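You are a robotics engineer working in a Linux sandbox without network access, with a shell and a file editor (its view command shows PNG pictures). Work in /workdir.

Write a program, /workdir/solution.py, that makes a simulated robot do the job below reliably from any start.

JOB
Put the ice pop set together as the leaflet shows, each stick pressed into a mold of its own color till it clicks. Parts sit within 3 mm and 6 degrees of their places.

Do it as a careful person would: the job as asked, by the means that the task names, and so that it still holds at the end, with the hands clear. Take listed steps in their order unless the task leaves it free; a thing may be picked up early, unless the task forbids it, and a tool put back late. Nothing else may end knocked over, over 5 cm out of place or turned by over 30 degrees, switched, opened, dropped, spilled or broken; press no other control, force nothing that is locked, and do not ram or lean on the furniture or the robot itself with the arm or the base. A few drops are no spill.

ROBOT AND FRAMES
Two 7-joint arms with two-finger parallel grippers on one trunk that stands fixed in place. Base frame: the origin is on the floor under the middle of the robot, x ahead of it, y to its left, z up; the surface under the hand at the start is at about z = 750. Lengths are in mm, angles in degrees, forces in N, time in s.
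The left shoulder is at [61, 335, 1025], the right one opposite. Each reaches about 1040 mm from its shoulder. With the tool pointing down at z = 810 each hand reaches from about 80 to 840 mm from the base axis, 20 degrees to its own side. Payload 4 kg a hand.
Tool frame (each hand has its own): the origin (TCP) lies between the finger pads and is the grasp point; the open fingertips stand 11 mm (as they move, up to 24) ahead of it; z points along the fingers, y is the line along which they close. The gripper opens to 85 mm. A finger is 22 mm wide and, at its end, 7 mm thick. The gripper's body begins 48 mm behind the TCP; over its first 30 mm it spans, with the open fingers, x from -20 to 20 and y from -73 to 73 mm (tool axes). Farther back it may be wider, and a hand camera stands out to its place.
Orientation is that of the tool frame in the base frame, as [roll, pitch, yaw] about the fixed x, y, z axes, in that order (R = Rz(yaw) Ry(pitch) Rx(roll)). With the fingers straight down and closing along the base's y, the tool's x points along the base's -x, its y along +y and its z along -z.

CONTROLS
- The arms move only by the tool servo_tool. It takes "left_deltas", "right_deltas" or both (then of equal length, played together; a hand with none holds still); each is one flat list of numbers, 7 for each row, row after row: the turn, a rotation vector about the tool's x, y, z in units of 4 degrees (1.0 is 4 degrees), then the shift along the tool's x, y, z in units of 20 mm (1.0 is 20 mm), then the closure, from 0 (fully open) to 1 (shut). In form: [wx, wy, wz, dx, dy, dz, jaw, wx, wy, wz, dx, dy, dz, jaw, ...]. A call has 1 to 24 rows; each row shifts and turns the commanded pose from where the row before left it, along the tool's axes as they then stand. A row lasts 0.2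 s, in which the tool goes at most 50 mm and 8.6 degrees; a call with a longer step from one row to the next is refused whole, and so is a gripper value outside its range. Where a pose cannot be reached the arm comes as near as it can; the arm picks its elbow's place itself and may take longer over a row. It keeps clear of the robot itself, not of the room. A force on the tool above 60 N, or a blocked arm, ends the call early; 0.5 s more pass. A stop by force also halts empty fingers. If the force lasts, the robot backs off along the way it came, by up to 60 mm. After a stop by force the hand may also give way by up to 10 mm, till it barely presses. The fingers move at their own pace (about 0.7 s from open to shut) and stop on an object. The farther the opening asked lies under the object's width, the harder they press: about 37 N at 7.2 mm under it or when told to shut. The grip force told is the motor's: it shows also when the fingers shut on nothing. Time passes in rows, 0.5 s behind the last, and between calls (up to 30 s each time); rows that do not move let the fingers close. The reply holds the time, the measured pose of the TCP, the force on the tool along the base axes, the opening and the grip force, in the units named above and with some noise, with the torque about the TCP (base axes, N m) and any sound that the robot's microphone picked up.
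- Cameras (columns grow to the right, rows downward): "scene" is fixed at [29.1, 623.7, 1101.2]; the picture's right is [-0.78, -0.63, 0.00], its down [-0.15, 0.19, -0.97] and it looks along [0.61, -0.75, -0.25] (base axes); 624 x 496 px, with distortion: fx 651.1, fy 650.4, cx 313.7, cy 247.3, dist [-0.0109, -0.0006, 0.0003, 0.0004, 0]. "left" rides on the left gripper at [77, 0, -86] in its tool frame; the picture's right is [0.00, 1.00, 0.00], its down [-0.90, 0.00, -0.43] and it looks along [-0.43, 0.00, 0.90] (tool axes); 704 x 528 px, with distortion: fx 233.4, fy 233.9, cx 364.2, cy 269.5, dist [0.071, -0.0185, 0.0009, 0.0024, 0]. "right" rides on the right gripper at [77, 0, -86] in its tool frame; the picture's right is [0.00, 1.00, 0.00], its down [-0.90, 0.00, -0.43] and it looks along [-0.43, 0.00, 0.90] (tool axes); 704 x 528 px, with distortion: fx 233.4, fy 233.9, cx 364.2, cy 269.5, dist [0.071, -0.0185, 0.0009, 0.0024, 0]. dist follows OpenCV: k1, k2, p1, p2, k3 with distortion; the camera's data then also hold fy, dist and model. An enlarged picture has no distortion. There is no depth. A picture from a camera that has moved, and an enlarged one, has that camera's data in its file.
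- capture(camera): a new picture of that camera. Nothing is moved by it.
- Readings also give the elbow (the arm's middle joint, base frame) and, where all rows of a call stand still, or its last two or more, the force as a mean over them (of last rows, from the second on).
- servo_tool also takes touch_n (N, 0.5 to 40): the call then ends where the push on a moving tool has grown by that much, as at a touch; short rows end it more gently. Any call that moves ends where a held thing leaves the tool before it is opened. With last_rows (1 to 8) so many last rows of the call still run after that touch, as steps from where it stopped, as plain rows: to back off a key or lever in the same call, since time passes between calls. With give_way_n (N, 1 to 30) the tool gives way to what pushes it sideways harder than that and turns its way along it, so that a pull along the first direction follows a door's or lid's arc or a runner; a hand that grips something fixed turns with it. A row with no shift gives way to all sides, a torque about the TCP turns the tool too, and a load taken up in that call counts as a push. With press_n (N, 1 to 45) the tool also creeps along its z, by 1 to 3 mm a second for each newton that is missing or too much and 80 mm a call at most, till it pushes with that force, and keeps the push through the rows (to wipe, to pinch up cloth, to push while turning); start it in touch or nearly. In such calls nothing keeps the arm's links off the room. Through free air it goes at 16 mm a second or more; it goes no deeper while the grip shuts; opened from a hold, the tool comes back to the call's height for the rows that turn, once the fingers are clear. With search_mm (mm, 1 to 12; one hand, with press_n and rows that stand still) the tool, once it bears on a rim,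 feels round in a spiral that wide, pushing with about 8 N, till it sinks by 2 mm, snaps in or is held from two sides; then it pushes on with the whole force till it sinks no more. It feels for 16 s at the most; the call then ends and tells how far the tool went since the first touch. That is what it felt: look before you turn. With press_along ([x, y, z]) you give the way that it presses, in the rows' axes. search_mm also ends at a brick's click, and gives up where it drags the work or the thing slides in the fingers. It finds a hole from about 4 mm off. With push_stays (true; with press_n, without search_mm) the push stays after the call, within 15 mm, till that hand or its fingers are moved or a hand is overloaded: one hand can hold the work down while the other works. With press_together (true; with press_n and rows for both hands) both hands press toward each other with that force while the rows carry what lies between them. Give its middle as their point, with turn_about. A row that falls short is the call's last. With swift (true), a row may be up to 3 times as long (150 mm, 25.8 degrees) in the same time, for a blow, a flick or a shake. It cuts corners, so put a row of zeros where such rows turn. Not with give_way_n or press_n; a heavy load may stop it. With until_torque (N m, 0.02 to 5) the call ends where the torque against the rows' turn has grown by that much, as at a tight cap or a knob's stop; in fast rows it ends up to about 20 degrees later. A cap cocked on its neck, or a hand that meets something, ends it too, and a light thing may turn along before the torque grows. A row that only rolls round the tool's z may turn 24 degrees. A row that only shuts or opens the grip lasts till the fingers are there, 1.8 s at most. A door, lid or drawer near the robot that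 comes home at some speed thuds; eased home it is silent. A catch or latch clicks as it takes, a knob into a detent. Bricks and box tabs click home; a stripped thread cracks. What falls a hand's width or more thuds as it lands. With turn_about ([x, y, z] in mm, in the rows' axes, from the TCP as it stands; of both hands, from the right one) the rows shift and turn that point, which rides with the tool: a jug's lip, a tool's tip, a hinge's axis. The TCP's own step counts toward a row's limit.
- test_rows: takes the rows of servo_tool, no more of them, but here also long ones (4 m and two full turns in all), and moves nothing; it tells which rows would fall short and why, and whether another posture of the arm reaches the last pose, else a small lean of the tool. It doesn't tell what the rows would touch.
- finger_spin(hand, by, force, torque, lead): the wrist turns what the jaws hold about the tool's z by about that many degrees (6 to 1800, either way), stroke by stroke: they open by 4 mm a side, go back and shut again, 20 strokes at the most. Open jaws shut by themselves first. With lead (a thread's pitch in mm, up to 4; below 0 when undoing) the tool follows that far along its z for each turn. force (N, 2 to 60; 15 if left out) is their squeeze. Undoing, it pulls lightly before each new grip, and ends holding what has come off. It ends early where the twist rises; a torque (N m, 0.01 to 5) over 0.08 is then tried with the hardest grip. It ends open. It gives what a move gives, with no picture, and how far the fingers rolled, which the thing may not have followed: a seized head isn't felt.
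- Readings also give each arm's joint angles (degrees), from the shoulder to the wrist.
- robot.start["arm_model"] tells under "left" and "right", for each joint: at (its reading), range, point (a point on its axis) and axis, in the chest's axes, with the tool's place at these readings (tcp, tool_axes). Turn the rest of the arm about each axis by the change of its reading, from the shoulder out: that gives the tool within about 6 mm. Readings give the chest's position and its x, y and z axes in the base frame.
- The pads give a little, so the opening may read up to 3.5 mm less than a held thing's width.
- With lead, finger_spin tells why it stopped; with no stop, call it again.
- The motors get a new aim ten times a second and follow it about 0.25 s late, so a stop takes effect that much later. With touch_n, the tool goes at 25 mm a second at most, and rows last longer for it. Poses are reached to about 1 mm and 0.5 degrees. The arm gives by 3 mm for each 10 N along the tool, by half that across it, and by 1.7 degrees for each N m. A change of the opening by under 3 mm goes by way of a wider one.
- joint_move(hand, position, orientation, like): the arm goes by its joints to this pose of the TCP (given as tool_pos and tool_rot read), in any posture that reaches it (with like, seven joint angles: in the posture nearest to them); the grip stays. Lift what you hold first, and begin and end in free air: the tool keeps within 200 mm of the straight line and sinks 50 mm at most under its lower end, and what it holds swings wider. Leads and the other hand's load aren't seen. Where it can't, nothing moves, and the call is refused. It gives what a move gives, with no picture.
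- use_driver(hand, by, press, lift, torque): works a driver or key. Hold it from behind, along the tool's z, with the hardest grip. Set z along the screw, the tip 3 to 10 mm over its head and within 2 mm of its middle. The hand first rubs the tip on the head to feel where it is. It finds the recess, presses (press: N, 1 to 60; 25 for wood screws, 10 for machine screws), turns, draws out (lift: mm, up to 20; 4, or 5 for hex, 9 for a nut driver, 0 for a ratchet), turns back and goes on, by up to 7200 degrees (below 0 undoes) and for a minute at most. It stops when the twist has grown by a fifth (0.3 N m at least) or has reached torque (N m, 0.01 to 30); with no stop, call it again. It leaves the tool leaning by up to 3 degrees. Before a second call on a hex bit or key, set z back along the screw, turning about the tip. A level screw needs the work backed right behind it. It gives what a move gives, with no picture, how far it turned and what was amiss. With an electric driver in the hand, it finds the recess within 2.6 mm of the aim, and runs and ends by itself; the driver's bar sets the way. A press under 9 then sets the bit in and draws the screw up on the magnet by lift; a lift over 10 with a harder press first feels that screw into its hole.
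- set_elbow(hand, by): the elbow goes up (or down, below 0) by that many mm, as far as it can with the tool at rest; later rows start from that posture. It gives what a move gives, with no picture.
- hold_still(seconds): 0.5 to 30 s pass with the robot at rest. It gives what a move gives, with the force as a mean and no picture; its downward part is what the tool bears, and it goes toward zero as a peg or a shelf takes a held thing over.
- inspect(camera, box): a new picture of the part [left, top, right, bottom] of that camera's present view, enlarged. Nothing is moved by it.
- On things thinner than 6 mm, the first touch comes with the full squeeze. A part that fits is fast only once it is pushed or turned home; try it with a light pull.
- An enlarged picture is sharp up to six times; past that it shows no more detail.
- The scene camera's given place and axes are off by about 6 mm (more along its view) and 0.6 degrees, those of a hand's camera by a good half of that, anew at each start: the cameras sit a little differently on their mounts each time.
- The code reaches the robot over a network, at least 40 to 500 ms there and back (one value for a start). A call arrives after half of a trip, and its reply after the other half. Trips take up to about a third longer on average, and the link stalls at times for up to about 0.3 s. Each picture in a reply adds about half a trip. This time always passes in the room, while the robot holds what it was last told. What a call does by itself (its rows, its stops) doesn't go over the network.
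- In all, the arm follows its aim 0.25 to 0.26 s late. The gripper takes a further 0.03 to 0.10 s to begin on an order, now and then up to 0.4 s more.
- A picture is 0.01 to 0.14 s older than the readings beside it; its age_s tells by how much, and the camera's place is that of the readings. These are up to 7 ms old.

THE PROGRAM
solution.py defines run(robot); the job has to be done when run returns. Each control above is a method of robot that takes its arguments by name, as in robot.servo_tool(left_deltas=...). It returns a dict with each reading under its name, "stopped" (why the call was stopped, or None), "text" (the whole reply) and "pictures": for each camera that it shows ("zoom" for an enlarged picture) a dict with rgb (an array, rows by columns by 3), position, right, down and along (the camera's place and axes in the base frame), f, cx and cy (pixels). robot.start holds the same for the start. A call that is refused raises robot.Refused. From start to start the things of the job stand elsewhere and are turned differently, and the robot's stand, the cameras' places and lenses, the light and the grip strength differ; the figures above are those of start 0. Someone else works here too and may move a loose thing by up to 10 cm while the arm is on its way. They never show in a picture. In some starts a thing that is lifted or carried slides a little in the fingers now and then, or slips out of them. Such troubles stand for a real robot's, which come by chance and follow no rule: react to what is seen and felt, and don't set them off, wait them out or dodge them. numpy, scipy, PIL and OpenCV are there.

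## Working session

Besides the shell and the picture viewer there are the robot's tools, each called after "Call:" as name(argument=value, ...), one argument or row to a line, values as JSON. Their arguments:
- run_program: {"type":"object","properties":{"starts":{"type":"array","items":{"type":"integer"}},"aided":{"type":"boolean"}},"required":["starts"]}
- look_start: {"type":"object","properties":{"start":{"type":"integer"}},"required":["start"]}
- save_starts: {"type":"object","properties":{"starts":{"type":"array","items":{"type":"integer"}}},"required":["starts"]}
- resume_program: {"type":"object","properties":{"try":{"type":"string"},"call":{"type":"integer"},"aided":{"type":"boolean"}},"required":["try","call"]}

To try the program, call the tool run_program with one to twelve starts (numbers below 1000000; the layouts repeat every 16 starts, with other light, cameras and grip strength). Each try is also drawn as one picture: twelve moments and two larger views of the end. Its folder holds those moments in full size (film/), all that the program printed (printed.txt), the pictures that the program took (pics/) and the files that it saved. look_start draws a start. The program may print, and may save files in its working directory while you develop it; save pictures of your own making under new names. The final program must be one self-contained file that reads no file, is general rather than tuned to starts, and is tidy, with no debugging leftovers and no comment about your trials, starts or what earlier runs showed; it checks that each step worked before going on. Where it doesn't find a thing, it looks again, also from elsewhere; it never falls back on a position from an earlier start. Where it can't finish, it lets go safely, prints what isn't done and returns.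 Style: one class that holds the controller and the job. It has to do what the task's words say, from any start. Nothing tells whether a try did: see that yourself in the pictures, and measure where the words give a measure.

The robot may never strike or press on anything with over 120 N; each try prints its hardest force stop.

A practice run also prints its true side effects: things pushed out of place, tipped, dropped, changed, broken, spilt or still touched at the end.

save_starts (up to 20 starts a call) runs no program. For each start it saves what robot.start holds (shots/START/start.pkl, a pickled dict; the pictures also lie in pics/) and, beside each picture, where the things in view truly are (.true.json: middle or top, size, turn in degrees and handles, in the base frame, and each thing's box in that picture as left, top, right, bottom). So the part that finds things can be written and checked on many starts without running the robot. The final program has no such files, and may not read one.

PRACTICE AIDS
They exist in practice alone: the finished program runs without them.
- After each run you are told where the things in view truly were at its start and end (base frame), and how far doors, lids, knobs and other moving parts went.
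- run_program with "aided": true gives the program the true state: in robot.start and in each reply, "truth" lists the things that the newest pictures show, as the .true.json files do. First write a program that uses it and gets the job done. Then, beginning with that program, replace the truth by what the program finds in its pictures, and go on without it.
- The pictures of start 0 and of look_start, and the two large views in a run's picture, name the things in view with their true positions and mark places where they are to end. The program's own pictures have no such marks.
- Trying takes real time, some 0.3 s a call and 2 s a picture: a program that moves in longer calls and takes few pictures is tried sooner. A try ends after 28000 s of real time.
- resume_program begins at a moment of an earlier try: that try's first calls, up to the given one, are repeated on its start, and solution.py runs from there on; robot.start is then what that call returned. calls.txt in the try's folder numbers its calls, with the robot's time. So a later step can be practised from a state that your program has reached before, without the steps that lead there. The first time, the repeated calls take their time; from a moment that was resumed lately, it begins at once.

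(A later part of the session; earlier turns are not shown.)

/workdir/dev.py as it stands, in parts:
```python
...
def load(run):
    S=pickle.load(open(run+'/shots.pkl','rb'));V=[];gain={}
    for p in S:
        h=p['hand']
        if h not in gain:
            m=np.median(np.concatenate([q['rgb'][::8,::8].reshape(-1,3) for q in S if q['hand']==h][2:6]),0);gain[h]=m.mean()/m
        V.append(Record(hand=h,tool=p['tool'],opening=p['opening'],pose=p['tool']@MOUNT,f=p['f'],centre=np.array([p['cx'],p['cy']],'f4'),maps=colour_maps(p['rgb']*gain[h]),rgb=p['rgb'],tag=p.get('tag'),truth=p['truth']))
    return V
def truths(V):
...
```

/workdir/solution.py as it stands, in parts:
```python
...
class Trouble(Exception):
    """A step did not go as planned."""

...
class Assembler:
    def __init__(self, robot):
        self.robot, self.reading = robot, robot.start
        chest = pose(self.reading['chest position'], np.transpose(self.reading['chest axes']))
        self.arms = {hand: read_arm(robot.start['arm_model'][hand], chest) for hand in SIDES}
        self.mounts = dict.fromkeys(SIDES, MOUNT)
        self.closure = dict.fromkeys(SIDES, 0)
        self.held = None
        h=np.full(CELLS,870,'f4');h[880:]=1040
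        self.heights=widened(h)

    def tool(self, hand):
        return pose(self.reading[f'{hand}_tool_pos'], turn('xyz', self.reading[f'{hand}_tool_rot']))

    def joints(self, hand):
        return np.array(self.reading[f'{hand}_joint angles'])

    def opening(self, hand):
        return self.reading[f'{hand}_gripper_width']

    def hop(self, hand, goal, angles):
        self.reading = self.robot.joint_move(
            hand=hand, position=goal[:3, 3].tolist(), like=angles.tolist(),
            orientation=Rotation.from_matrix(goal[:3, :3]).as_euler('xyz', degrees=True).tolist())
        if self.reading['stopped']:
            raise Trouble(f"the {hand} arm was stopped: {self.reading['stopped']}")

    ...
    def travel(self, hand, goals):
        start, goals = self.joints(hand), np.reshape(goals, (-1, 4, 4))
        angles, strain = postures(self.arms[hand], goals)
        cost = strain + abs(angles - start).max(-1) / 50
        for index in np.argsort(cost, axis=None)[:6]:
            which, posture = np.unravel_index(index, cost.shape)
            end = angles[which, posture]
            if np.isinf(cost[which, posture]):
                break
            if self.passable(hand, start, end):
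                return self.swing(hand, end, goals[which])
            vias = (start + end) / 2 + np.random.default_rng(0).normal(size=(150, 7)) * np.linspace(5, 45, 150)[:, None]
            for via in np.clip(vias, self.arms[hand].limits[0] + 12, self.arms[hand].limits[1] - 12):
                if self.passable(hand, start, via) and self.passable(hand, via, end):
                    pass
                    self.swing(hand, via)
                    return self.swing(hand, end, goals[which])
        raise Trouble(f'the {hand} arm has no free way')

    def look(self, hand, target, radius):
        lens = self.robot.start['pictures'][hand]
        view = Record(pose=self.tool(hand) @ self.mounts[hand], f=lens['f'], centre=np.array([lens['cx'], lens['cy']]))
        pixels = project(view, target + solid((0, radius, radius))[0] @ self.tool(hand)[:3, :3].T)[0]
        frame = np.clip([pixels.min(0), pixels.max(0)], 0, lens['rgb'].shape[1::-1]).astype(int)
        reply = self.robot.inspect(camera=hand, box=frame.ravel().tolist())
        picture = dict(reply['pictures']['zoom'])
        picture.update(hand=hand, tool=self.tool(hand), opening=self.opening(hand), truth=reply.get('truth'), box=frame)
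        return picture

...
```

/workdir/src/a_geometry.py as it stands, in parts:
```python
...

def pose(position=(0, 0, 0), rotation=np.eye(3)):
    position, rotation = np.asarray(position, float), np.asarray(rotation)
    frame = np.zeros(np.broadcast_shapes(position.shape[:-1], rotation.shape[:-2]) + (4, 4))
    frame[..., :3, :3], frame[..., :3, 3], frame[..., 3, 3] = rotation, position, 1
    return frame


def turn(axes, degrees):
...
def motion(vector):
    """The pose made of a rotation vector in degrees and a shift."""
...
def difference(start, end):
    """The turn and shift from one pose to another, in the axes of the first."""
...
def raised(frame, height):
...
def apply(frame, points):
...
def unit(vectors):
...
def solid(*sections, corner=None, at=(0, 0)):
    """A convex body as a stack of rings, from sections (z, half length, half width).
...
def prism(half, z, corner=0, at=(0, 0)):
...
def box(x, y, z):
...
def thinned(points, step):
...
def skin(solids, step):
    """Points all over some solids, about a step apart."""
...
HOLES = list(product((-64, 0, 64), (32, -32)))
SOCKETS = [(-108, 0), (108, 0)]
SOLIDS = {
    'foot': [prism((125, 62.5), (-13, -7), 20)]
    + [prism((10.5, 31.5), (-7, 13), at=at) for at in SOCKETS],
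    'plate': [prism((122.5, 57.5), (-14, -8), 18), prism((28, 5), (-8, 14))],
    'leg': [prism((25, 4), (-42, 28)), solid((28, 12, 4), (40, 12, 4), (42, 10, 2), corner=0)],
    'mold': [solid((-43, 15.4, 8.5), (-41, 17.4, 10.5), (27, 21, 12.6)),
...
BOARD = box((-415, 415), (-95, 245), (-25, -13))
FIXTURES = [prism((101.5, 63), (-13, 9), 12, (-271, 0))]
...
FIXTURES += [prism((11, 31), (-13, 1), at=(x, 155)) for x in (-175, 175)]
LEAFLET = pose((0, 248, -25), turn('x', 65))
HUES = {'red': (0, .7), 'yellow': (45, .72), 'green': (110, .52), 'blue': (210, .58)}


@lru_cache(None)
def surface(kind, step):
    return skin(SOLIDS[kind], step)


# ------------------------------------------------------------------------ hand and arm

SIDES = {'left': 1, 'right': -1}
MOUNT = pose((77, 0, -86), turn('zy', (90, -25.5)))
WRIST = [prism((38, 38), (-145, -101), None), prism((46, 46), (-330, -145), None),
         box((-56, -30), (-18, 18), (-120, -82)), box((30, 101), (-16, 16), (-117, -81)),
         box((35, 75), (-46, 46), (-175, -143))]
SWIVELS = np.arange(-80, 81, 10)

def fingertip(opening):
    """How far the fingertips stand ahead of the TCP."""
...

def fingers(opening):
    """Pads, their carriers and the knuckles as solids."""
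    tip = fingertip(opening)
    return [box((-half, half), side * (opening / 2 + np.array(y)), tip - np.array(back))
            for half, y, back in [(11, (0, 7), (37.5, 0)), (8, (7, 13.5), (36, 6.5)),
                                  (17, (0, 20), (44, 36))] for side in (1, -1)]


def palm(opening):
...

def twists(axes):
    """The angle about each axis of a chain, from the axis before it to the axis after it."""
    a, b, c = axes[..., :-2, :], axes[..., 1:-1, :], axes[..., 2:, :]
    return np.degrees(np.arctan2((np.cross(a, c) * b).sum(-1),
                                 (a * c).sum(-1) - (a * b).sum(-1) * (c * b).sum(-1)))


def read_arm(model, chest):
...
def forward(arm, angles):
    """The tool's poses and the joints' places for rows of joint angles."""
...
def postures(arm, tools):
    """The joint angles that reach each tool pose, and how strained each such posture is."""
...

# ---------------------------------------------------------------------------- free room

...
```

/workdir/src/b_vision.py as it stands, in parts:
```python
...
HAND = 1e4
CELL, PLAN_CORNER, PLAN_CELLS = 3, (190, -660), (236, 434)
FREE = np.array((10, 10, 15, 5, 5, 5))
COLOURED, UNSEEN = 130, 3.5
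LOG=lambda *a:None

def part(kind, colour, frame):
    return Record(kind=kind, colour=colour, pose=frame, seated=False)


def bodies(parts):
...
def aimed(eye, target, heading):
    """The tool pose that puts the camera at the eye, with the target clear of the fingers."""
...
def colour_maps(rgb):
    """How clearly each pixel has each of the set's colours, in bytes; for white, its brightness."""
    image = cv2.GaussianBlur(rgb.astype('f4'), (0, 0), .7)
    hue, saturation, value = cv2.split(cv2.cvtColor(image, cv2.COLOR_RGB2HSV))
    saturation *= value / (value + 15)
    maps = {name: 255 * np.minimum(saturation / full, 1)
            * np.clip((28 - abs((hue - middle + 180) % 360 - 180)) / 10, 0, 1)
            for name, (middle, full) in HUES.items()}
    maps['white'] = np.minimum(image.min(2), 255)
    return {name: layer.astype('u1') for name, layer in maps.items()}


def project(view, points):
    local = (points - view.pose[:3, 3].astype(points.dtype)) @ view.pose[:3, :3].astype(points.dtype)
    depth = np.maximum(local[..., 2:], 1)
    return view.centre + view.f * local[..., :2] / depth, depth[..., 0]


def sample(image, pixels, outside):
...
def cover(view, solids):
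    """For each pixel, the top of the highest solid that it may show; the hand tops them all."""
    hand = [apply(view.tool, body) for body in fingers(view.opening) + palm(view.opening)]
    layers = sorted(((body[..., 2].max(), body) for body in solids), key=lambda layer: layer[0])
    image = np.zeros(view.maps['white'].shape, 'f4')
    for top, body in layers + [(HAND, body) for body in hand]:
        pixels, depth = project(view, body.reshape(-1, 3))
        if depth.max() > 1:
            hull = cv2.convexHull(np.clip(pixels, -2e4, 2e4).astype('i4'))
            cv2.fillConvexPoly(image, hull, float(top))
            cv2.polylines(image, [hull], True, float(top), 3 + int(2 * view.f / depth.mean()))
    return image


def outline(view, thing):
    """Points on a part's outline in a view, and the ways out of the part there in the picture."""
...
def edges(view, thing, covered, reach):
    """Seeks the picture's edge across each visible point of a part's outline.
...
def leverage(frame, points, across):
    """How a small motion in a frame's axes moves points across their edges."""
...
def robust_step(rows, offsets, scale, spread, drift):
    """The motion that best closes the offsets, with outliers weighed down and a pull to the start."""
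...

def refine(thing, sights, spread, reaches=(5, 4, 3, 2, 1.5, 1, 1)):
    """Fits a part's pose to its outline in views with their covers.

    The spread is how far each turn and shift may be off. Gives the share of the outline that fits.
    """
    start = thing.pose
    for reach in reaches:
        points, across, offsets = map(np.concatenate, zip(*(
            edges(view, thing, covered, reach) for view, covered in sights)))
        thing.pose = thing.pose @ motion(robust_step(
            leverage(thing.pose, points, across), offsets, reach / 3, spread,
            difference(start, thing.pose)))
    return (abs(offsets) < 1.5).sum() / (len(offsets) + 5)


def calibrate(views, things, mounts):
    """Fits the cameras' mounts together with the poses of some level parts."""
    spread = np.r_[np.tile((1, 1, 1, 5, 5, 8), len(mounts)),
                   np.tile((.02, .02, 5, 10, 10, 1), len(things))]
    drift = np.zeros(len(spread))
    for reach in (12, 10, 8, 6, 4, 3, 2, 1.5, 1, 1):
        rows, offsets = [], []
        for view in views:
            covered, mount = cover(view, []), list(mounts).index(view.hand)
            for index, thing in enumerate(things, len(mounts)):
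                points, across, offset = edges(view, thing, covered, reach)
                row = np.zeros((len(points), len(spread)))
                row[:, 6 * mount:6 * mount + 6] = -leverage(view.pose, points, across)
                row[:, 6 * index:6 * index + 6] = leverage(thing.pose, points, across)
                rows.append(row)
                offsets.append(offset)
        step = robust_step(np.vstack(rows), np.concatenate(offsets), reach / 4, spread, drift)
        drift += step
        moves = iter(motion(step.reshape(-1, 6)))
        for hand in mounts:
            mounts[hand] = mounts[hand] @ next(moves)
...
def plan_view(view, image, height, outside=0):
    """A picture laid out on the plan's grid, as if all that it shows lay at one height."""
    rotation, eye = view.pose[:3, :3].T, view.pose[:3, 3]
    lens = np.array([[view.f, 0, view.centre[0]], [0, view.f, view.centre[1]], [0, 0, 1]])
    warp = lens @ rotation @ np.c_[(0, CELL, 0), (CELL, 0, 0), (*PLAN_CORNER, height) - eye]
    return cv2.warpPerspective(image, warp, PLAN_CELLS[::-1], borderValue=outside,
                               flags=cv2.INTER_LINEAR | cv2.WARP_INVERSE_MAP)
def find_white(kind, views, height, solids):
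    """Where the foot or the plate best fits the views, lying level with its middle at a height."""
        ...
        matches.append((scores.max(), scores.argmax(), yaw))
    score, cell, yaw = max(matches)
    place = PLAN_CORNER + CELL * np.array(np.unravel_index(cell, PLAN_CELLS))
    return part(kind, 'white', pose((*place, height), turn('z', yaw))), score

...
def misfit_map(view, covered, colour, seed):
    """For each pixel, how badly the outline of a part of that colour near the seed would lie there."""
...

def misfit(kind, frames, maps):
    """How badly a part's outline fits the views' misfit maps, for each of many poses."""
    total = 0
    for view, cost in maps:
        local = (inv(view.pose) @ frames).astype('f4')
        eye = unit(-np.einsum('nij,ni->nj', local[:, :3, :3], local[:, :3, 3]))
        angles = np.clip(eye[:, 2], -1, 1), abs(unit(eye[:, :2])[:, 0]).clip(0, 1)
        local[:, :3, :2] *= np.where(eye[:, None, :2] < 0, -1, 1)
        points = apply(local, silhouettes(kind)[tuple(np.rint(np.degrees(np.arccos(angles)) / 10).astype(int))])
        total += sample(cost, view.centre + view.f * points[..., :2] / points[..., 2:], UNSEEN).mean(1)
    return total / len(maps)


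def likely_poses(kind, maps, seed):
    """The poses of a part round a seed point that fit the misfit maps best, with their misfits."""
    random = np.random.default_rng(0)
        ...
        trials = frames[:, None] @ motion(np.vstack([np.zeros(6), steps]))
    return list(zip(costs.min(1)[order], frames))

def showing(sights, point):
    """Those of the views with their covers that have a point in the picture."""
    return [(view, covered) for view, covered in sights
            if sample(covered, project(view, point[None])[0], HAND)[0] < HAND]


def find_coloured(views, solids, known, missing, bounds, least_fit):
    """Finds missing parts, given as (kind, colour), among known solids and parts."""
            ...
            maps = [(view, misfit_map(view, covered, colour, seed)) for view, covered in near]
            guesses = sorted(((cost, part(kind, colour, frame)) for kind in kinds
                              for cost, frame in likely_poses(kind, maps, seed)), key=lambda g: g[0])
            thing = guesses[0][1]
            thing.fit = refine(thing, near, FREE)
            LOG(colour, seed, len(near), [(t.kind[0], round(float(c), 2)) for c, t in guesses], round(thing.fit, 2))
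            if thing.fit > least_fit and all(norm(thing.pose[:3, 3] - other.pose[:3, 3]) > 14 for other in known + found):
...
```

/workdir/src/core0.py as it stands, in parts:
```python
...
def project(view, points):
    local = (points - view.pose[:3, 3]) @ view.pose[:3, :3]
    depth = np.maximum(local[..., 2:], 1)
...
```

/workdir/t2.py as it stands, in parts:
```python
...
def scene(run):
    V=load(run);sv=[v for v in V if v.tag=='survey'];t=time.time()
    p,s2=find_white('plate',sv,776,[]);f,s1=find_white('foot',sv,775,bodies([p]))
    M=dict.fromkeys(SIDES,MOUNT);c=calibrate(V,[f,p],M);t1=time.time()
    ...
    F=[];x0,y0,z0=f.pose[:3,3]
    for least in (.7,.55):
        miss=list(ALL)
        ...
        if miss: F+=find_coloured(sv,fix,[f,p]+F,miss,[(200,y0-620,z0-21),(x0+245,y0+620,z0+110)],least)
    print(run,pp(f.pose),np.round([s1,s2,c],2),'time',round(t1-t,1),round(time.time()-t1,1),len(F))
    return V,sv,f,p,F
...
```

```bash
cd /workdir && python3 - <<'E'
s=open('src/a_geometry.py').read()
a=s.index('def fingers(opening)');b=s.index('def twists')
s=s[:a]+'''def opened(points, opening):
    """Points of one finger, measured from the tip of its face, on both fingers of an open hand."""
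    shift = np.stack([0 * opening, opening / 2, fingertip(opening)], -1)[..., None, :]
    return np.concatenate([points + shift, (points + shift) * (1, -1, 1)], -2)


'''+s[b:]
a=s.index('WRIST = [');b=s.index('SWIVELS =')
s=s[:a]+'''FINGER = [box((-11, 11), (0, 7), (-37.5, 0)), box((-8, 8), (7, 13.5), (-36, -6.5)),
          box((-17, 17), (0, 20), (-44, -36)), box((-20, 20), (-32, 32), (-52, -44))]
PALM = solid((-101, 30, 40), (-87, 30, 66), (-55, 24, 66), (-30, 20, 52), corner=0)
WRIST = [prism((38, 38), (-145, -101), None), prism((46, 46), (-330, -145), None),
         box((-56, -30), (-18, 18), (-120, -82)), box((30, 101), (-16, 16), (-117, -81)),
         box((35, 75), (-46, 46), (-175, -143))]
FINGER_POINTS, HAND_POINTS = skin(FINGER, 4.5), skin([PALM] + WRIST, 16)
'''+s[b:]
s=s[:s.index('# ---------------------------------------------------------------------------- free room')]
s=s.replace("prism((125, 62.5), (-13, -7), 20)","prism((125, 62.5), (-13, -7.7), 20)")
s=s.replace("LEAFLET = pose((0, 248, -25), turn('x', 65))\n","""LEAFLET = pose((0, 248, -25), turn('x', 65))
PAGE = apply(LEAFLET, box((-205, 205), (0, 295), (-3, 3)))
""")
s+='''# ------------------------------------------------------------------ free room and grasps

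# Where fingers can bear on each part: the part's axis along which they close, the middle and
# the half sizes of the strip they touch, the width, a price, and whether it serves for fitting.
GRIPS = {
    'leg': [('y', (0, 0, 26), (11, 14), 8, 0, True), ('x', (0, 0, 12), (4, 15), 50, 1, True)],
    'plate': [('y', (0, 0, 4), (14, 9), 10, 0, True), ('x', (0, 0, 4), (5, 9), 56, 1, True)],
    'mold': [('y', (0, 0, 35), (1.5, 8), 30.6, 0, True), ('x', (0, 0, 35), (1, 8), 50.8, .7, True),
             ('x', (0, 0, 0), (1, 12), 39.4, 3, False)],
    'stick': [('x', (0, 0, 28), (1.5, 17), 22, 0, True), ('y', (0, 0, 28), (7, 17), 11, 0, True),
              ('x', (0, 0, -26), (1.4, 18), 12.2, 2, False),
              ('z', (0, 13, 5), (2, 9), 6, 2, False), ('z', (0, -13, 5), (2, 9), 6, 2, False)],
}
CLOSING = {'x': turn('z', 90), 'y': np.eye(3), 'z': np.roll(np.eye(3), 1, 0)}
CROWDING = {7: .3, 4: .7, 2: 2, 1: np.inf}


@lru_cache(None)
def grasps(kind):
    """All ways to hold a part: the tool's pose in the part's frame, width, cost and use."""
    rows = []
    for axis, middle, half, width, price, fitting in GRIPS[kind]:
        contact, tip = pose(middle, CLOSING[axis]), fingertip(width)
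        strip = np.array(list(product((-1, 0, 1), [0], np.linspace(-1, 1, 15)))) * (half[0], 0, half[1])
        body = apply(inv(contact), surface(kind, 3))
        body = body[(abs(body) < 70).all(1)]
        for angle, along, past in product(range(-180, 180, 15), (-.4, 0, .4), (-2, 1, 4, 8, 13)):
            tool = pose((0, 0, along * half[1]), turn('y', angle + 180)) @ pose((0, 0, past - tip))
            x, y, z = abs(apply(inv(tool), body) * (1, 1, 0)).T
            z = tip - apply(inv(tool), body)[:, 2]
            pinched = (x < 12.5) & (z > -1.5) & (y > width / 2 + 1) & (y < width / 2 + 14)
            pad = apply(inv(tool), strip)[:, ::2] - (0, tip)
            pad = pad[(abs(pad[:, 0]) < 10) & (pad[:, 1] < -1) & (pad[:, 1] > -35)]
            if pinched.any() or ((x < 22) & (z > 35)).any() or len(pad) < 6:
                continue
            cost = (price + max(22 - norm(np.ptp(pad, axis=0)), 0) / 8
                    + max(9 + pad[:, 1].min(), 0) / 4 + abs(pad[:, 0].mean()) / 10)
            for grasp in contact @ tool @ pose(rotation=turn('z', (0, 180))):
                x, _, z = apply(inv(grasp), SOLIDS[kind][0][0]).mean(0) - MOUNT[:3, 3]
                rows.append((grasp, width, cost + 2 * (kind != 'plate' and -x > .56 * z), fitting))
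    return [np.array(column) for column in zip(*rows)]


def terrain(points, middle, reach, cell, margins, floor):
    """Maps of the greatest height round a middle, widened by each of the margins."""
    corner, size = middle[:2] - np.array(reach), 2 * reach // cell + 1
    index = np.rint((points[:, :2] - corner) / cell).astype(int)
    inside = ((index >= 0) & (index < size)).all(1)
    heights = np.full((size, size), floor, 'f4')
    np.maximum.at(heights, tuple(index[inside].T), points[inside, 2].astype('f4'))
    return Record(corner=corner, cell=cell, maps={margin: cv2.dilate(heights, cv2.getStructuringElement(
        cv2.MORPH_ELLIPSE, (2 * margin // cell + 1,) * 2)) for margin in margins})


def headroom(land, points):
    """For each margin, how far each set of points stays above the terrain."""
    size = len(next(iter(land.maps.values())))
    index = np.clip(np.rint((points[..., :2] - land.corner) / land.cell), 0, size - 1).astype(int)
    index = index[..., 0] * size + index[..., 1]
    return {margin: (points[..., 2] - heights.take(index)).min(-1)
            for margin, heights in land.maps.items()}


def crowding(land, tools, openings):
    """A cost for how close the fingers come to the terrain, going straight down to each pose."""
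    room = headroom(land, apply(tools, opened(FINGER_POINTS, openings)))
    return sum(np.where(room[margin] < 1.2, CROWDING[margin], 0) for margin in room)
'''
open('src/a_geometry.py','w').write(s)

s=open('src/b_vision.py').read()
s=s.replace('''    hand = [apply(view.tool, body) for body in fingers(view.opening) + palm(view.opening)]
''','''    hand = [half for body in FINGER for half in np.split(opened(body, view.opening), 2, axis=1)]
    hand = [apply(view.tool, body) for body in hand + [PALM]]
''')
s=s.replace('''    image = cv2.GaussianBlur(rgb.astype('f4'), (0, 0), .7)
''','''    image = cv2.GaussianBlur(rgb.astype('f4'), (0, 0), .7)
    some = image[::6, ::6].reshape(-1, 3) + 1
    grey = some[np.argsort(np.ptp(some, axis=1) / some.max(1) + (some.max(1) < 50))[:len(some) // 2]]
    image /= np.median(grey / grey.mean(1, keepdims=True), axis=0)
''')
a=s.index('def refine(');b=s.index('def calibrate')
s=s[:a]+'''def refine(thing, sights, spread, axes=np.eye(3), reaches=(7, 5, 4, 3, 2, 1.5, 1, 1)):
    """Fits a part's pose to its outline in some views, each given with its cover.

    The spread is how far each turn and shift, in the given axes, may be off. Gives the share
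    of the outline that fits; one that can hardly be seen counts as fitting by half.
    """
    drift = np.zeros(6)
    for reach in reaches:
        points, across, offsets = map(np.concatenate, zip(*(
            edges(view, thing, covered, reach) for view, covered in sights)))
        frame = pose(thing.pose[:3, 3], axes)
        step = robust_step(leverage(frame, points, across), offsets, reach / 3, spread, drift)
        thing.pose = frame @ motion(step) @ inv(frame) @ thing.pose
        drift += step
    return ((abs(offsets) < 1.5).sum() + 4) / (len(offsets) + 8)


'''+s[b:]
s=s.replace("FREE = np.array((10, 10, 15, 5, 5, 5))\n","FREE, LEVEL, GRIPPED = (10, 10, 10, 5, 5, 5), (.1, .1, 5, 4, 4, .1), (1, 4, 1, 2, .5, 2)\n")
a=s.index('@lru_cache(None)\ndef silhouettes');b=s.index('@lru_cache(None)\ndef attitudes')
s=s[:a]+'''@lru_cache(None)
def silhouettes(kind):
    """Points on a part's outline as seen from each polar angle and bearing, ten degrees apart."""
    table = np.ones((19, 10, 4, 36), 'f4')
    for polar, bearing in product(range(19), range(10)):
        camera = pose(rotation=turn('ZY', (10 * bearing, 10 * polar + 180))) @ pose((0, 0, -350))
        points = outline(Record(pose=camera, f=1, centre=0), part(kind, None, pose()))[0]
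        table[polar, bearing, :3] = points[np.linspace(0, len(points) - 1, 36).astype(int)].T
    return table


'''+s[b:]
a=s.index('def misfit(kind');b=s.index('def likely_poses')
s=s[:a]+'''def misfit(kind, frames, maps):
    """How badly a part's outline fits the views' misfit maps, for each of many poses."""
    total = 0
    for view, cost in maps:
        eye = unit(((view.pose[:3, 3] - frames[:, None, :3, 3]) @ frames[:, :3, :3])[:, 0])
        angles = np.degrees([np.arccos(eye[:, 2]), np.arctan2(abs(eye[:, 1]), abs(eye[:, 0]))])
        camera = (lens(view) @ inv(view.pose)[:3] @ frames).astype('f4')
        camera[..., :2] *= np.where(eye[:, None, :2] < 0, -1, 1)
        x, y, z = (camera @ silhouettes(kind)[tuple(np.rint(angles / 10).astype(int))]).swapaxes(0, 1)
        total += cv2.remap(cost, x / z, y / z, cv2.INTER_NEAREST, borderValue=UNSEEN).mean(1)
    return total / len(maps)


'''+s[b:]
s=s.replace('''    rotation, eye = view.pose[:3, :3].T, view.pose[:3, 3]
    lens = np.array([[view.f, 0, view.centre[0]], [0, view.f, view.centre[1]], [0, 0, 1]])
    warp = lens @ rotation @ np.c_[(0, CELL, 0), (CELL, 0, 0), (*PLAN_CORNER, height) - eye]
''','''    grid = np.transpose([(0, CELL, 0, 0), (CELL, 0, 0, 0), (*PLAN_CORNER, height, 1)])
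    warp = lens(view) @ inv(view.pose)[:3] @ grid
''').replace('def project(view','''def lens(view):
    return np.array([[view.f, 0, view.centre[0]], [0, view.f, view.centre[1]], [0, 0, 1]])


def project(view''').replace("(points - view.pose[:3, 3].astype(points.dtype)) @ view.pose[:3, :3].astype(points.dtype)","(points - view.pose[:3, 3]) @ view.pose[:3, :3]")
s=s.replace("""    return [(view, covered) for view, covered in sights
            if sample(covered, project(view, point[None])[0], HAND)[0] < HAND]
""","""    near = sorted(sights, key=lambda sight: norm(sight[0].pose[:3, 3] - point))
    return [(view, covered) for view, covered in near
            if sample(covered, project(view, point[None])[0], HAND)[0] < HAND][:6]
""")
s=s.replace("""            guesses = sorted(((cost, part(kind, colour, frame)) for kind in kinds
                              for cost, frame in likely_poses(kind, maps, seed)), key=lambda g: g[0])
            thing = guesses[0][1]
""","""            guesses = [(*likeliest_pose(kind, maps, seed), kind) for kind in kinds]
            _, frame, kind = min(guesses, key=lambda guess: guess[0])
            thing = part(kind, colour, frame)
""").replace("[(t.kind[0], round(float(c), 2)) for c, t in guesses]","[(g[2][0], round(float(g[0]), 2)) for g in guesses]")
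s=s.replace("def likely_poses","def likeliest_pose").replace("""The poses of a part round a seed point that fit the misfit maps best, with their misfits.""","""The least misfit of a part round a seed point, and the pose that has it.""").replace("    return list(zip(costs.min(1)[order], frames))","    return costs.min(), frames[0]")
s+='''

def read_panel(view, page):
    """The colours of the six molds in the leaflet's view from above, or None if it is unclear."""
    grid = np.stack(np.meshgrid(np.arange(0., 240), np.arange(0., 150), 0), -1)[:, :, 0]
    pixels = project(view, apply(page, grid))[0]
    colours = [name for name in HUES if name != 'blue']
    maps = np.array([cv2.blur(sample(view.maps[name], pixels, 0), (13, 7)) for name in colours])
    spots, gaps = (np.array([np.roll(maps, (-round(y * down), -round(x * .535)), (1, 2))
                             for x, y in HOLES]) for down in (.5, 0))
    match = spots.max(1).min(0) - gaps.max((0, 1))
    row, column = np.unravel_index(match.argmax(), match.shape)
    layout = [colours[index] for index in spots[:, :, row, column].argmax(1)]
    LOG('leaflet', row, column, match.max(), layout)
    return layout if match.max() > 70 and sorted(layout) == sorted(2 * colours) else None
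'''
open('src/b_vision.py','w').write(s)
s=open('dev.py').read()
s=s.replace("colour_maps(p['rgb']*gain[h])","colour_maps(p['rgb'])").replace("opening=p['opening']","opening=np.float64(p['opening'])")
a=s.index("        if h not in gain");b=s.index("        V.append")
s=s[:a]+s[b:]
open('dev.py','w').write(s)
E
python3 t2.py runs/008_start7 runs/008_start0; python3 - <<'E'
import dev
from dev import *
dev.LOG=print
for r in (0,7):
    V=load(f'runs/008_start{r}');f=[t for t in truths(V) if 'foot' in t['name']][0]
    read_panel(V[-1],pose(f['centre'],turn('z',-90))@LEAFLET)
for k in GRIPS:
    t=time.time();g=grasps(k);print(k,len(g[0]),{w:((g[1]==w).sum(),g[2][g[1]==w].min().round(1)) for w in set(g[1].tolist())},round(time.time()-t,1))
print(len(FINGER_POINTS),len(HAND_POINTS))
E
```

```text
runs/008_start7 [537.9  30.1 774.7][-90.  -0.  -0.] [0.33 0.62 0.94] time 3.4 10.8 14
rm 0.96 0.9 0 | rs 0.95 1.6 0 | rm 0.97 0.8 0 | rs 0.95 1.2 0 | ym 0.99 1.2 0 | ys 0.84 2.2 -1 | ym 0.88 0.5 0 | ys 0.89 1.5 -0 | gm 0.99 0.3 0 | gs 0.94 0.7 0 | gm 0.96 0.5 0 | gs 0.96 1.2 0 | bl 0.97 0.1 0 | bl 0.96 0.8 1
runs/008_start0 [ 538.  -119.9  774.7][-90.   0.  -0.] [0.28 0.62 0.94] time 3.6 9.2 14
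rm 0.99 1.0 0 | rs 0.91 0.6 0 | rs 0.94 1.4 0 | rm 0.99 1.3 1 | ym 0.88 1.3 0 | ym 0.93 1.0 0 | ys 0.89 1.5 1 | ys 0.97 0.8 -0 | gs 0.88 0.4 -1 | gm 0.95 0.7 0 | gs 0.93 1.2 0 | gm 0.76 2.3 0 | bl 0.93 1.3 1 | bl 0.88 2.0 3
leaflet 72 129 196.57454 ['red', 'green', 'yellow', 'red', 'green', 'yellow']
leaflet 71 126 200.15565 ['red', 'green', 'yellow', 'red', 'green', 'yellow']
leg 858 {8: (np.int64(366), np.float64(0.0)), 50: (np.int64(492), np.float64(1.0))} 0.5
plate 298 {56: (np.int64(162), np.float64(1.1)), 10: (np.int64(136), np.float64(0.0))} 0.7
mold 1026 {50.8: (np.int64(450), np.float64(1.2)), 30.6: (np.int64(340), np.float64(0.4)), 39.4: (np.int64(236), np.float64(3.0))} 0.7
stick 1128 {11.0: (np.int64(346), np.float64(0.0)), 12.2: (np.int64(386), np.float64(2.1)), 22.0: (np.int64(360), np.float64(0.0)), 6.0: (np.int64(36), np.float64(5.9))} 1.1
733 748
```

```bash
cd /workdir && cat > src/c_job.py <<'E'


# ------------------------------------------------------------------------------ the job

STEPS = ('leg', 'plate', 'mold', 'stick')
# How far above its seat each part is clear of what takes it, and the push that seats it.
ENTRY = {'leg': 20, 'plate': 14, 'mold': 70, 'stick': 50}
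PUSH = {'leg': 10, 'plate': 10, 'mold': 6, 'stick': 14}
HALF_TURNS = pose(rotation=turn('z', (0, 180)))
HEADINGS = range(0, 360, 45)


class Trouble(Exception):
    """A step did not go as planned."""


class Assembler:
    """Finds the parts with the hand cameras and fits them, one hand working at a time."""

    def __init__(self, robot):
        self.robot, self.reading = robot, robot.start
        chest = pose(self.reading['chest position'], np.transpose(self.reading['chest axes']))
        self.arms = {hand: read_arm(robot.start['arm_model'][hand], chest) for hand in SIDES}
        self.mounts = dict.fromkeys(SIDES, MOUNT)
        self.closure = dict.fromkeys(SIDES, 0)
        self.random = np.random.default_rng(0)
        self.parked, self.held, self.setbacks = set(), None, 0
        self.board, self.table, self.fixtures, self.parts, self.places = None, 870, [], [], []
        self.ground = skin([box((780, 1100), (-500, 500), (1030, 1040))], 10)

    # ---- readings

    def tool(self, hand):
        return pose(self.reading[f'{hand}_tool_pos'], turn('xyz', self.reading[f'{hand}_tool_rot']))

    def joints(self, hand):
        return np.array(self.reading[f'{hand}_joint angles'])

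    def opening(self, hand):
        return np.float64(self.reading[f'{hand}_gripper_width'])

    def holds(self, hand):
        return self.held is not None and self.held.hand == hand

    # ---- free room

    def room(self, things, middle=None):
        """The terrain with these things in it: all of it roughly, or finely round a middle."""
        points = np.vstack([self.ground] + [apply(thing.pose, surface(thing.kind, 1.6))
                                            for thing in things])
        if middle is None:
            return terrain(points, (500, 0), 900, 4, [8], self.table)
        return terrain(points, middle, 130, 1, CROWDING, self.table)

    def others(self, thing):
        return [other for other in self.parts if other is not thing]

    def outer_points(self, hand):
        """Points on a hand and on what it holds, in the tool's frame."""
        points = [HAND_POINTS, thinned(opened(FINGER_POINTS, self.opening(hand)), 8)]
        if self.holds(hand):
            points.append(apply(inv(self.held.grasp), surface(self.held.thing.kind, 8)))
        return np.vstack(points)

    def aloft(self, hand, tool):
        """A tool pose, raised until the hand and its load are above all the parts."""
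        tops = [body[..., 2].max() for body in bodies(self.parts) + self.fixtures]
        lowest = apply(tool, self.outer_points(hand))[:, 2].min()
        return raised(tool, max(max(tops, default=self.table) + 22 - lowest, 0))

    # ---- motion

    def servo(self, hand, rows, **options):
        for first in range(0, len(rows), 24):
            deltas = [float(value) for row in rows[first:first + 24]
                      for value in (*row[:3] / 4, *row[3:] / 20, self.closure[hand])]
            self.reading = self.robot.servo_tool(**{f'{hand}_deltas': deltas}, **options)
            if self.reading['stopped']:
                break
        self.check_hold(hand)

    def check_hold(self, hand):
        if self.holds(hand) and self.opening(hand) < self.held.width / 2:
            raise Trouble(f'the {self.held.thing.colour} {self.held.thing.kind} slipped out')

    def slide(self, hand, goal, step, **options):
        """Goes straight to a pose, so many mm a row, and tells how far above it the tool ends."""
        way = difference(self.tool(hand), goal)
        count = int(max(norm(way[3:]) / step, norm(way[:3]) / 5)) + 1
        poses = motion(np.linspace(0 * way, way, count + 1))
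        self.servo(hand, [difference(*pair) for pair in zip(poses, poses[1:])], **options)
        return self.tool(hand)[2, 3] - goal[2, 3]

    def grip(self, hand, opening):
        closure = float(np.clip(1 - opening / 85, 0, 1))
        if closure != self.closure[hand]:
            self.closure[hand] = closure
            self.servo(hand, [np.zeros(6)])

    def rise(self, hand):
        """Draws a hand straight up, gently at first, until it is above all the parts."""
        goal = self.aloft(hand, self.tool(hand))
        if goal[2, 3] > self.tool(hand)[2, 3] + 30:
            self.slide(hand, raised(self.tool(hand), 22), 6)
        if goal[2, 3] > self.tool(hand)[2, 3] + 3 and self.slide(hand, goal, 22) < -15:
            raise Trouble(f'the {hand} hand could not rise')

    def hop(self, hand, goal, angles=None):
        """One move by the joints, by default in the posture that the arm is in."""
        try:
            self.reading = self.robot.joint_move(
                hand=hand, position=goal[:3, 3].tolist(),
                orientation=Rotation.from_matrix(goal[:3, :3]).as_euler('xyz', degrees=True).tolist(),
                like=(self.joints(hand) if angles is None else angles).tolist())
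        except self.robot.Refused as refusal:
            raise Trouble(f'the {hand} arm cannot go there: {refusal}') from None
        self.check_hold(hand)
        if self.reading['stopped']:
            raise Trouble(f"the {hand} arm was stopped: {self.reading['stopped']}")

    def swing(self, hand, end, goal=None):
        """Turns the joints evenly to some angles, in pieces over which the tool keeps fairly straight."""
        start = self.joints(hand)
        tools = forward(self.arms[hand], np.linspace(start, end, 21))[0]
        track = tools[:, :3, 3]
        if (norm(track - np.linspace(track[0], track[-1], 21), axis=1).max() < 150
                and track[:, 2].min() > track[[0, -1], 2].min() - 35):
            before = self.reading
            try:
                return self.hop(hand, tools[-1] if goal is None else goal, end)
            except Trouble:
                if self.reading is not before or abs(end - start).max() < 25:
                    raise
        self.swing(hand, (start + end) / 2)
        self.swing(hand, end, goal)

    def links(self, hand, angles):
        """The tool's poses and points along the arm, from the shoulder out, for rows of joint angles."""
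        tools, joints = forward(self.arms[hand], angles)
        chain = [joints[:, 1], joints[:, 3], joints[:, 5], tools[:, :3, 3]]
        return tools, np.hstack([np.linspace(*pair, 5, axis=1) for pair in zip(chain, chain[1:])])

    def ways(self, hand, start, end):
        """Lists of postures by which the arm passes all things and the other arm, direct ones first."""
        land, points = self.room(self.others(self.held and self.held.thing)), self.outer_points(hand)
        other = next(name for name in SIDES if name != hand)
        barred = np.vstack([self.links(other, self.joints(other)[None])[1][0],
                            self.robot.start['pictures']['scene']['position']])

        def clearances(first, last):
            tools, arm = self.links(hand, np.linspace(first, last, int(abs(last - first).max() / 2) + 2))
            return np.array([headroom(land, apply(tools, points))[8] - 12,
                             headroom(land, arm[:, 4:10])[8] - 90,
                             norm(arm[:, :, None] - barred, axis=-1).min((1, 2)) - 190,
                             arm[:, 10:, 0].min(1) - 165, 660 - abs(tools[:, 1, 3]),
                             (tools[:, 0, 3] - 270) if self.holds(hand) else tools[:, 0, 3]])

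        least = np.minimum(np.minimum(clearances(start, start), clearances(end, end)) - 3, 0)[:, :1]
        limits = self.arms[hand].limits + [[12], [-12]]
        for spread in np.linspace(0, 45, 120):
            via = np.clip((start + end) / 2 + spread * self.random.normal(size=7), *limits)
            way = [via, end] if spread else [end]
            if all((clearances(*pair) > least).all() for pair in zip([start] + way, way)):
                yield way

    def travel(self, hand, goals, then=None):
        """Takes a hand to the handiest of some poses, in a posture that also suits the pose after it."""
        self.parked.discard(hand)
        start, goals = self.joints(hand), np.reshape(goals, (-1, 4, 4))
        angles, strain = postures(self.arms[hand], goals)
        if then is not None:
            strain = np.maximum(strain, np.minimum(postures(self.arms[hand], then[None])[1], 50))
        cost = strain + abs(angles - start).max(-1) / 50
        for index in zip(*np.unravel_index(np.argsort(cost, axis=None)[:4], cost.shape)):
            for way in self.ways(hand, start, angles[index]) if np.isfinite(cost[index]) else ():
                LOG('travel', hand, len(way), angles[index].round(), round(cost[index], 1))
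                for via in way[:-1]:
                    self.swing(hand, via)
                return self.swing(hand, way[-1], goals[index[0]])
        raise Trouble(f'the {hand} arm has no free way')

    def park(self, hand):
        if hand not in self.parked:
            eye = np.array((340, 540 * SIDES[hand], 1180))
            self.travel(hand, [aimed(eye, eye + (30, 0, -300), heading) for heading in HEADINGS])
            self.parked.add(hand)

    def take_turn(self, hand):
        self.park(next(name for name in SIDES if name != hand))

    # ---- looking

    def look(self, hand, target, radius):
        """An enlarged picture of what lies within a radius of the target."""
        camera, tool = self.robot.start['pictures'][hand], self.tool(hand)
        view = Record(hand=hand, tool=tool, opening=self.opening(hand), pose=tool @ self.mounts[hand],
                      f=camera['f'], centre=np.array((camera['cx'], camera['cy'])))
        size = np.array(camera['rgb'].shape[1::-1])
        middle, depth = project(view, np.array(target))
        half = size / 2 * np.clip(2 * radius * view.f / depth / size[1], 1 / 6, 1)
        middle = np.clip(middle, half, size - half)
        frame = np.r_[middle - half, middle + half].astype(int)
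        reply = self.robot.inspect(camera=hand, box=frame.tolist())
        picture = reply['pictures']['zoom']
        view.f, view.centre = picture['f'], np.array((picture['cx'], picture['cy']))
        view.maps = colour_maps(picture['rgb'])
        KEEP(self, view, picture, reply)
        return view

    def look_from(self, hand, eye, target, radius, headings=HEADINGS):
        self.take_turn(hand)
        self.grip(hand, 85)
        self.travel(hand, [aimed(np.array(eye), target, heading) for heading in headings])
        return self.look(hand, target, radius)

    def fit(self, thing, views, spread, axes=np.eye(3)):
        """Fits a part to some views, allowing for all that may hide it there."""
        solids = self.fixtures + bodies(self.others(thing))
        return refine(thing, [(view, cover(view, solids)) for view in views], spread, axes)

    def find_board(self):
        """Finds the foot and the plate, and on them measures how the cameras sit on the hands."""
        for shift in (0, 60, -60):
            views = [self.look_from(hand, (x + shift, 130 * side, 1150), (560 + x / 8, 50 * side, 770), 330)
                     for hand, side in SIDES.items() for x in (580, 380)[::side]]
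            plate = find_white('plate', views, 776, [])
            foot = find_white('foot', views, 775, bodies([plate]))
            mounts = dict(self.mounts)
            if calibrate(views, [foot, plate], mounts) > .6:
                break
        else:
            raise Trouble('the foot and the plate are not to be seen')
        self.mounts, self.parts = mounts, [foot, plate]
        self.lay_out(foot)
        middle = apply(foot.pose, np.array([(0, 70, 0)]))[0]
        for hand, side in list(SIDES.items())[::-1]:
            for offset, heading in (((-150, 0, 210), 90), ((-40, 0, 270), 180), ((-30, 150, 250), 270)):
                views.append(self.look_from(hand, middle + np.multiply(offset, (1, side, 1)), middle, 150,
                                            [heading * side]))
        agreement = calibrate(views, [foot, plate], self.mounts)
        LOG('calibrated', agreement, foot.pose[:3, 3], plate.pose[:3, 3], [m[:3, 3] for m in self.mounts.values()])
        if agreement < .5:
            raise Trouble('the cameras could not be measured')
        self.lay_out(foot)

    def lay_out(self, foot):
        """Sets the board, its fixtures and the leaflet round the foot."""
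        foot.seated = True
        self.board, self.table = foot.pose, foot.pose[2, 3] - 25
        self.fixtures = [apply(self.board, body) for body in FIXTURES]
        self.ground = apply(self.board, np.vstack([skin([BOARD[1:], PAGE], 2), skin(FIXTURES, 1.6)]))

    def read_leaflet(self):
        """Lists the places to be filled, with the colours that the leaflet gives them."""
        page = self.board @ LEAFLET
        panel = apply(page, np.array([(124, 72, 0)]))[0]
        for hand, offset in (('left', (-300, 120, 230)), ('right', (-280, 0, 220)), ('right', (-200, -80, 280))):
            layout = read_panel(self.look_from(hand, panel + offset, panel, 110), page)
            if layout:
                break
        else:
            raise Trouble('the leaflet could not be read')

        def place(kind, colour, base, position, yaw=0, rank=0):
            self.places.append(Record(kind=kind, colour=colour, base=base, thing=None, rank=rank,
                                      offset=pose(position, turn('z', yaw))))
            return self.places[-1]

        foot = Record(thing=self.parts[0])
        for at in SOCKETS:
            place('leg', 'blue', foot, (*at, 35), 90)
        plate = place('plate', 'white', foot, (0, 0, 77))
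        for at, colour in zip(HOLES, layout):
            mold = place('mold', colour, plate, (*at, -35))
            place('stick', colour, mold, (0, 0, 41), rank=at[1] < 0)
        self.places.sort(key=lambda place: (STEPS.index(place.kind), place.rank))

    def seat(self, place):
        """The pose that a part is to have in a place."""
        base = place.base
        return (base.thing.pose if base.thing else self.seat(base)) @ place.offset

    def sits(self, thing, place):
        """Whether a part is well within the leaflet's tolerance of a place."""
        errors = [difference(self.seat(place), frame) for frame in thing.pose @ HALF_TURNS]
        return any(norm(error[:3]) < 5 and norm(error[3:]) < 2.7 for error in errors)

    def settle(self, thing, place):
        """Counts a part as fitted, with its frame turned the way that its place's is."""
        thing.pose = min(thing.pose @ HALF_TURNS, key=lambda frame: norm(difference(self.seat(place), frame)))
        thing.seated, place.thing = True, thing

    def missing(self):
        wanted = [(place.kind, place.colour) for place in self.places]
        for thing in self.parts[1:]:
            wanted.remove((thing.kind, thing.colour))
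        return wanted

    def survey(self):
        """Looks over the whole table: checks the known parts and seeks the others."""
        middle = self.board[:3, 3]
        for attempt in range(3):
            views = []
            for hand in sorted(SIDES, key=lambda name: name in self.parked):
                for x, y in ((350, 80), (620, 70), (610, 270), (340, 270), (340, 450), (580, 460)):
                    eye = np.array((x, y * SIDES[hand] + middle[1] / 3, self.table + 335))
                    target = (middle[0] + (x - 480) * .45, eye[1] * .9, self.table + 20)
                    eye += self.random.uniform(-1, 1, 3) * (35, 35, 10) * (attempt + self.setbacks > 0)
                    views.append(self.look_from(hand, eye, target, 270))
            self.update(views)
            if not self.missing():
                break
        LOG('survey', self.missing())

    def update(self, views):
        """Brings the list of parts into agreement with some views."""
        for thing in list(self.parts):
            sights = showing([(view, cover(view, [])) for view in views], thing.pose[:3, 3])
            fit = self.fit(thing, [view for view, _ in sights], FREE if not thing.seated else SEATED) if sights else 0
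            LOG('check', thing.colour, thing.kind, thing.seated, round(fit, 2), ERR(thing))
            if fit < (.35 if thing.seated else .7) and thing.kind != 'foot':
                self.parts = self.others(thing)
        for place in self.places:
            if place.thing and not (self.others(place.thing) != self.parts and self.sits(place.thing, place)):
                place.thing.seated, place.thing = False, None
        for height in (26, 14, 45, 102) if ('plate', 'white') in self.missing() else ():
            plate = find_white('plate', views, self.table + height, [])
            if self.fit(plate, views, FREE) > .6:
                self.parts.append(plate)
                break
        x, y, _ = self.board[:3, 3]
        bounds = [(200, y - 640, self.table + 4), (x + 245, y + 640, self.table + 160)]
        for least_fit in (.8, .7, .6):
            if self.missing():
                for thing in find_coloured(views, self.fixtures, self.parts, self.missing(), bounds, least_fit):
                    self.parts.append(thing)
                    LOG('found', thing.colour, thing.kind, round(thing.fit, 2), ERR(thing))
        for place, thing in product(self.places, self.parts):
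            if (not place.thing and place.base.thing and place.kind != 'stick'
                    and (thing.kind, thing.colour) == (place.kind, place.colour) and self.sits(thing, place)):
                self.settle(thing, place)

    # ---- planning

    def strain(self, hand, tools, lift=110):
        """The least strain with which an arm reaches each pose and the one a lift above it."""
        low, high = (postures(self.arms[hand], raised(tools, height))[1] for height in (0, lift))
        return np.maximum(low, high).min(1)

    def picks(self, thing, others, hands=tuple(SIDES)):
        """The ways to take a part from among other things, cheapest first."""
        middle = thing.pose[:3, 3]
        grasp, width, cost, fitting = grasps(thing.kind)
        tools = thing.pose @ grasp
        keep = np.flatnonzero(tools[:, 2, 2] < -.45)
        keep = keep[headroom(self.room(others + [thing]), apply(tools[keep], HAND_POINTS))[8] > 3]
        near = self.room(others, middle)
        keep = keep[np.isfinite(crowding(near, tools[keep], width[keep]))]
        points = apply(thing.pose, surface(thing.kind, 1.6))
        own = terrain(points, middle, 130, 1, [1], 0)
        buried = ((near.maps[1] > own.maps[1] + 4) & cv2.erode(own.maps[1], np.ones((5, 5))).astype(bool)).sum()
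        openings = width[keep] + np.array([[14], [7]])
        tight = np.array([crowding(near, tools[keep], opening) + crowding(own, tools[keep], opening) + price
                          for opening, price in zip(openings, (0, .6))])
        costs = cost[keep] + tight.min(0) + 2 * (1 + tools[keep, 2, 2]) + 20 * (buried > 25)
        costs += self.random.random(len(keep)) * min(self.setbacks, 4)
        openings = np.choose(tight.argmin(0), openings)[np.isfinite(costs)]
        keep, costs = keep[np.isfinite(costs)], costs[np.isfinite(costs)]
        plans = [Record(thing=thing, hand=hand, grasp=grasp[index], width=width[index], opening=opening,
                        fitting=fitting[index], cost=total + .4 * (hand in self.parked))
                 for hand in hands
                 for index, opening, total in zip(keep, openings, costs + self.strain(hand, tools[keep]))
                 if np.isfinite(total)]
        return sorted(plans, key=lambda plan: plan.cost)

    def placing(self, picks, targets, place=None, extra=0):
        """The cheapest of some picks that can also set the part at one of some poses, or None."""
        if not picks:
            return None
        others = self.others(picks[0].thing)
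        land, near = self.room(others), self.room(others, targets[0, :3, 3])
        hands, openings, costs = map(np.array, zip(*((pick.hand, pick.width + 8, pick.cost) for pick in picks)))
        tools = targets[:, None] @ np.array([pick.grasp for pick in picks])
        costs = costs + np.reshape(extra, (-1, 1)) + np.where(tools[..., 2, 2] < .05, 0, np.inf)
        for row, total in zip(tools, costs):
            for hand in SIDES:
                mine = np.flatnonzero((hands == hand) & np.isfinite(total))
                total[mine] += np.where(headroom(land, apply(row[mine], HAND_POINTS))[8] > 3, 0, np.inf)
                mine = mine[np.isfinite(total[mine])]
                total[mine] += crowding(near, row[mine], openings[mine]) / 2
                mine = mine[np.isfinite(total[mine])]
                total[mine] += self.strain(hand, row[mine])
        target, pick = np.unravel_index(costs.argmin(), costs.shape)
        if np.isinf(costs[target, pick]):
            return None
        return Record(**{**vars(picks[pick]), 'cost': costs[target, pick]}, target=targets[target], place=place)

    def plan_fitting(self, picks, place):
        """A plan to put a part straight into its place; a mold may be let go a little above it."""
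        drops = np.array((0, 8, 16, 23) if place.kind == 'mold' else (0,))
        targets = raised(self.seat(place), drops)[:, None] @ HALF_TURNS
        return self.placing([pick for pick in picks if pick.fitting][:150], targets.reshape(-1, 4, 4),
                            place, np.repeat(drops / 10, 2))

    def plan_staging(self, picks, place=None):
        """A plan to lay a part on the free table before the board, handy for its place if one is given."""
        if not picks:
            return None
        thing = picks[0].thing
        others, points = self.others(thing), surface(thing.kind, 3)
        land = self.room(others)
        spots = apply(self.board, np.array(list(product(range(-350, 351, 50), (-165, -225), [-25]))))
        disc = skin([solid((2, *[norm(points[:, :2 + (thing.kind != 'mold')], axis=1).max() + 20] * 2))], 8)
        spots = spots[headroom(land, spots[:, None] + disc)[8] > 0]
        tilts = {'stick': (104, -104), 'leg': (90, -90)}.get(thing.kind, (0,))
        plans = []
        for attempt, spot in enumerate(self.random.permutation(np.tile(spots, (4, 1)))[:24]):
            rests = turn('x', tilts).reshape(-1, 3, 3) if attempt < 16 else thing.pose[None, :3, :3]
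            rests = (turn('z', self.random.uniform(0, 360) + np.array((0, 120, 240)))[:, None] @ rests).reshape(-1, 3, 3)
            lowest = (points @ rests.swapaxes(1, 2))[..., 2].min(1)
            plan = self.placing(picks[:60], pose(spot - np.outer(lowest, (0, 0, 1)), rests), extra=5 * (attempt >= 16))
            if plan and place:
                laid = part(thing.kind, thing.colour, plan.target)
                sequel = self.plan_fitting(self.picks(laid, others), place)
                plan.cost += sequel.cost if sequel else 30
            plans += [plan] if plan else []
            if len(plans) > 3 and min(plan.cost for plan in plans) < picks[0].cost + 12:
                break
        return cheapest(plans)

    def next_plan(self):
        """What to do next, or None if nothing is left that can be done."""
        free = [place for place in self.places if not place.thing]
        due = [place for place in free if (place.kind, place.rank) == (free[0].kind, free[0].rank)]
        loose = [thing for thing in self.parts if not thing.seated]
        if due and due[0].kind == 'leg':
            for thing in loose:
                rack = [part(place.kind, place.colour, self.seat(place)) for place in self.places
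                        if STEPS.index(place.kind) < STEPS.index(thing.kind)]
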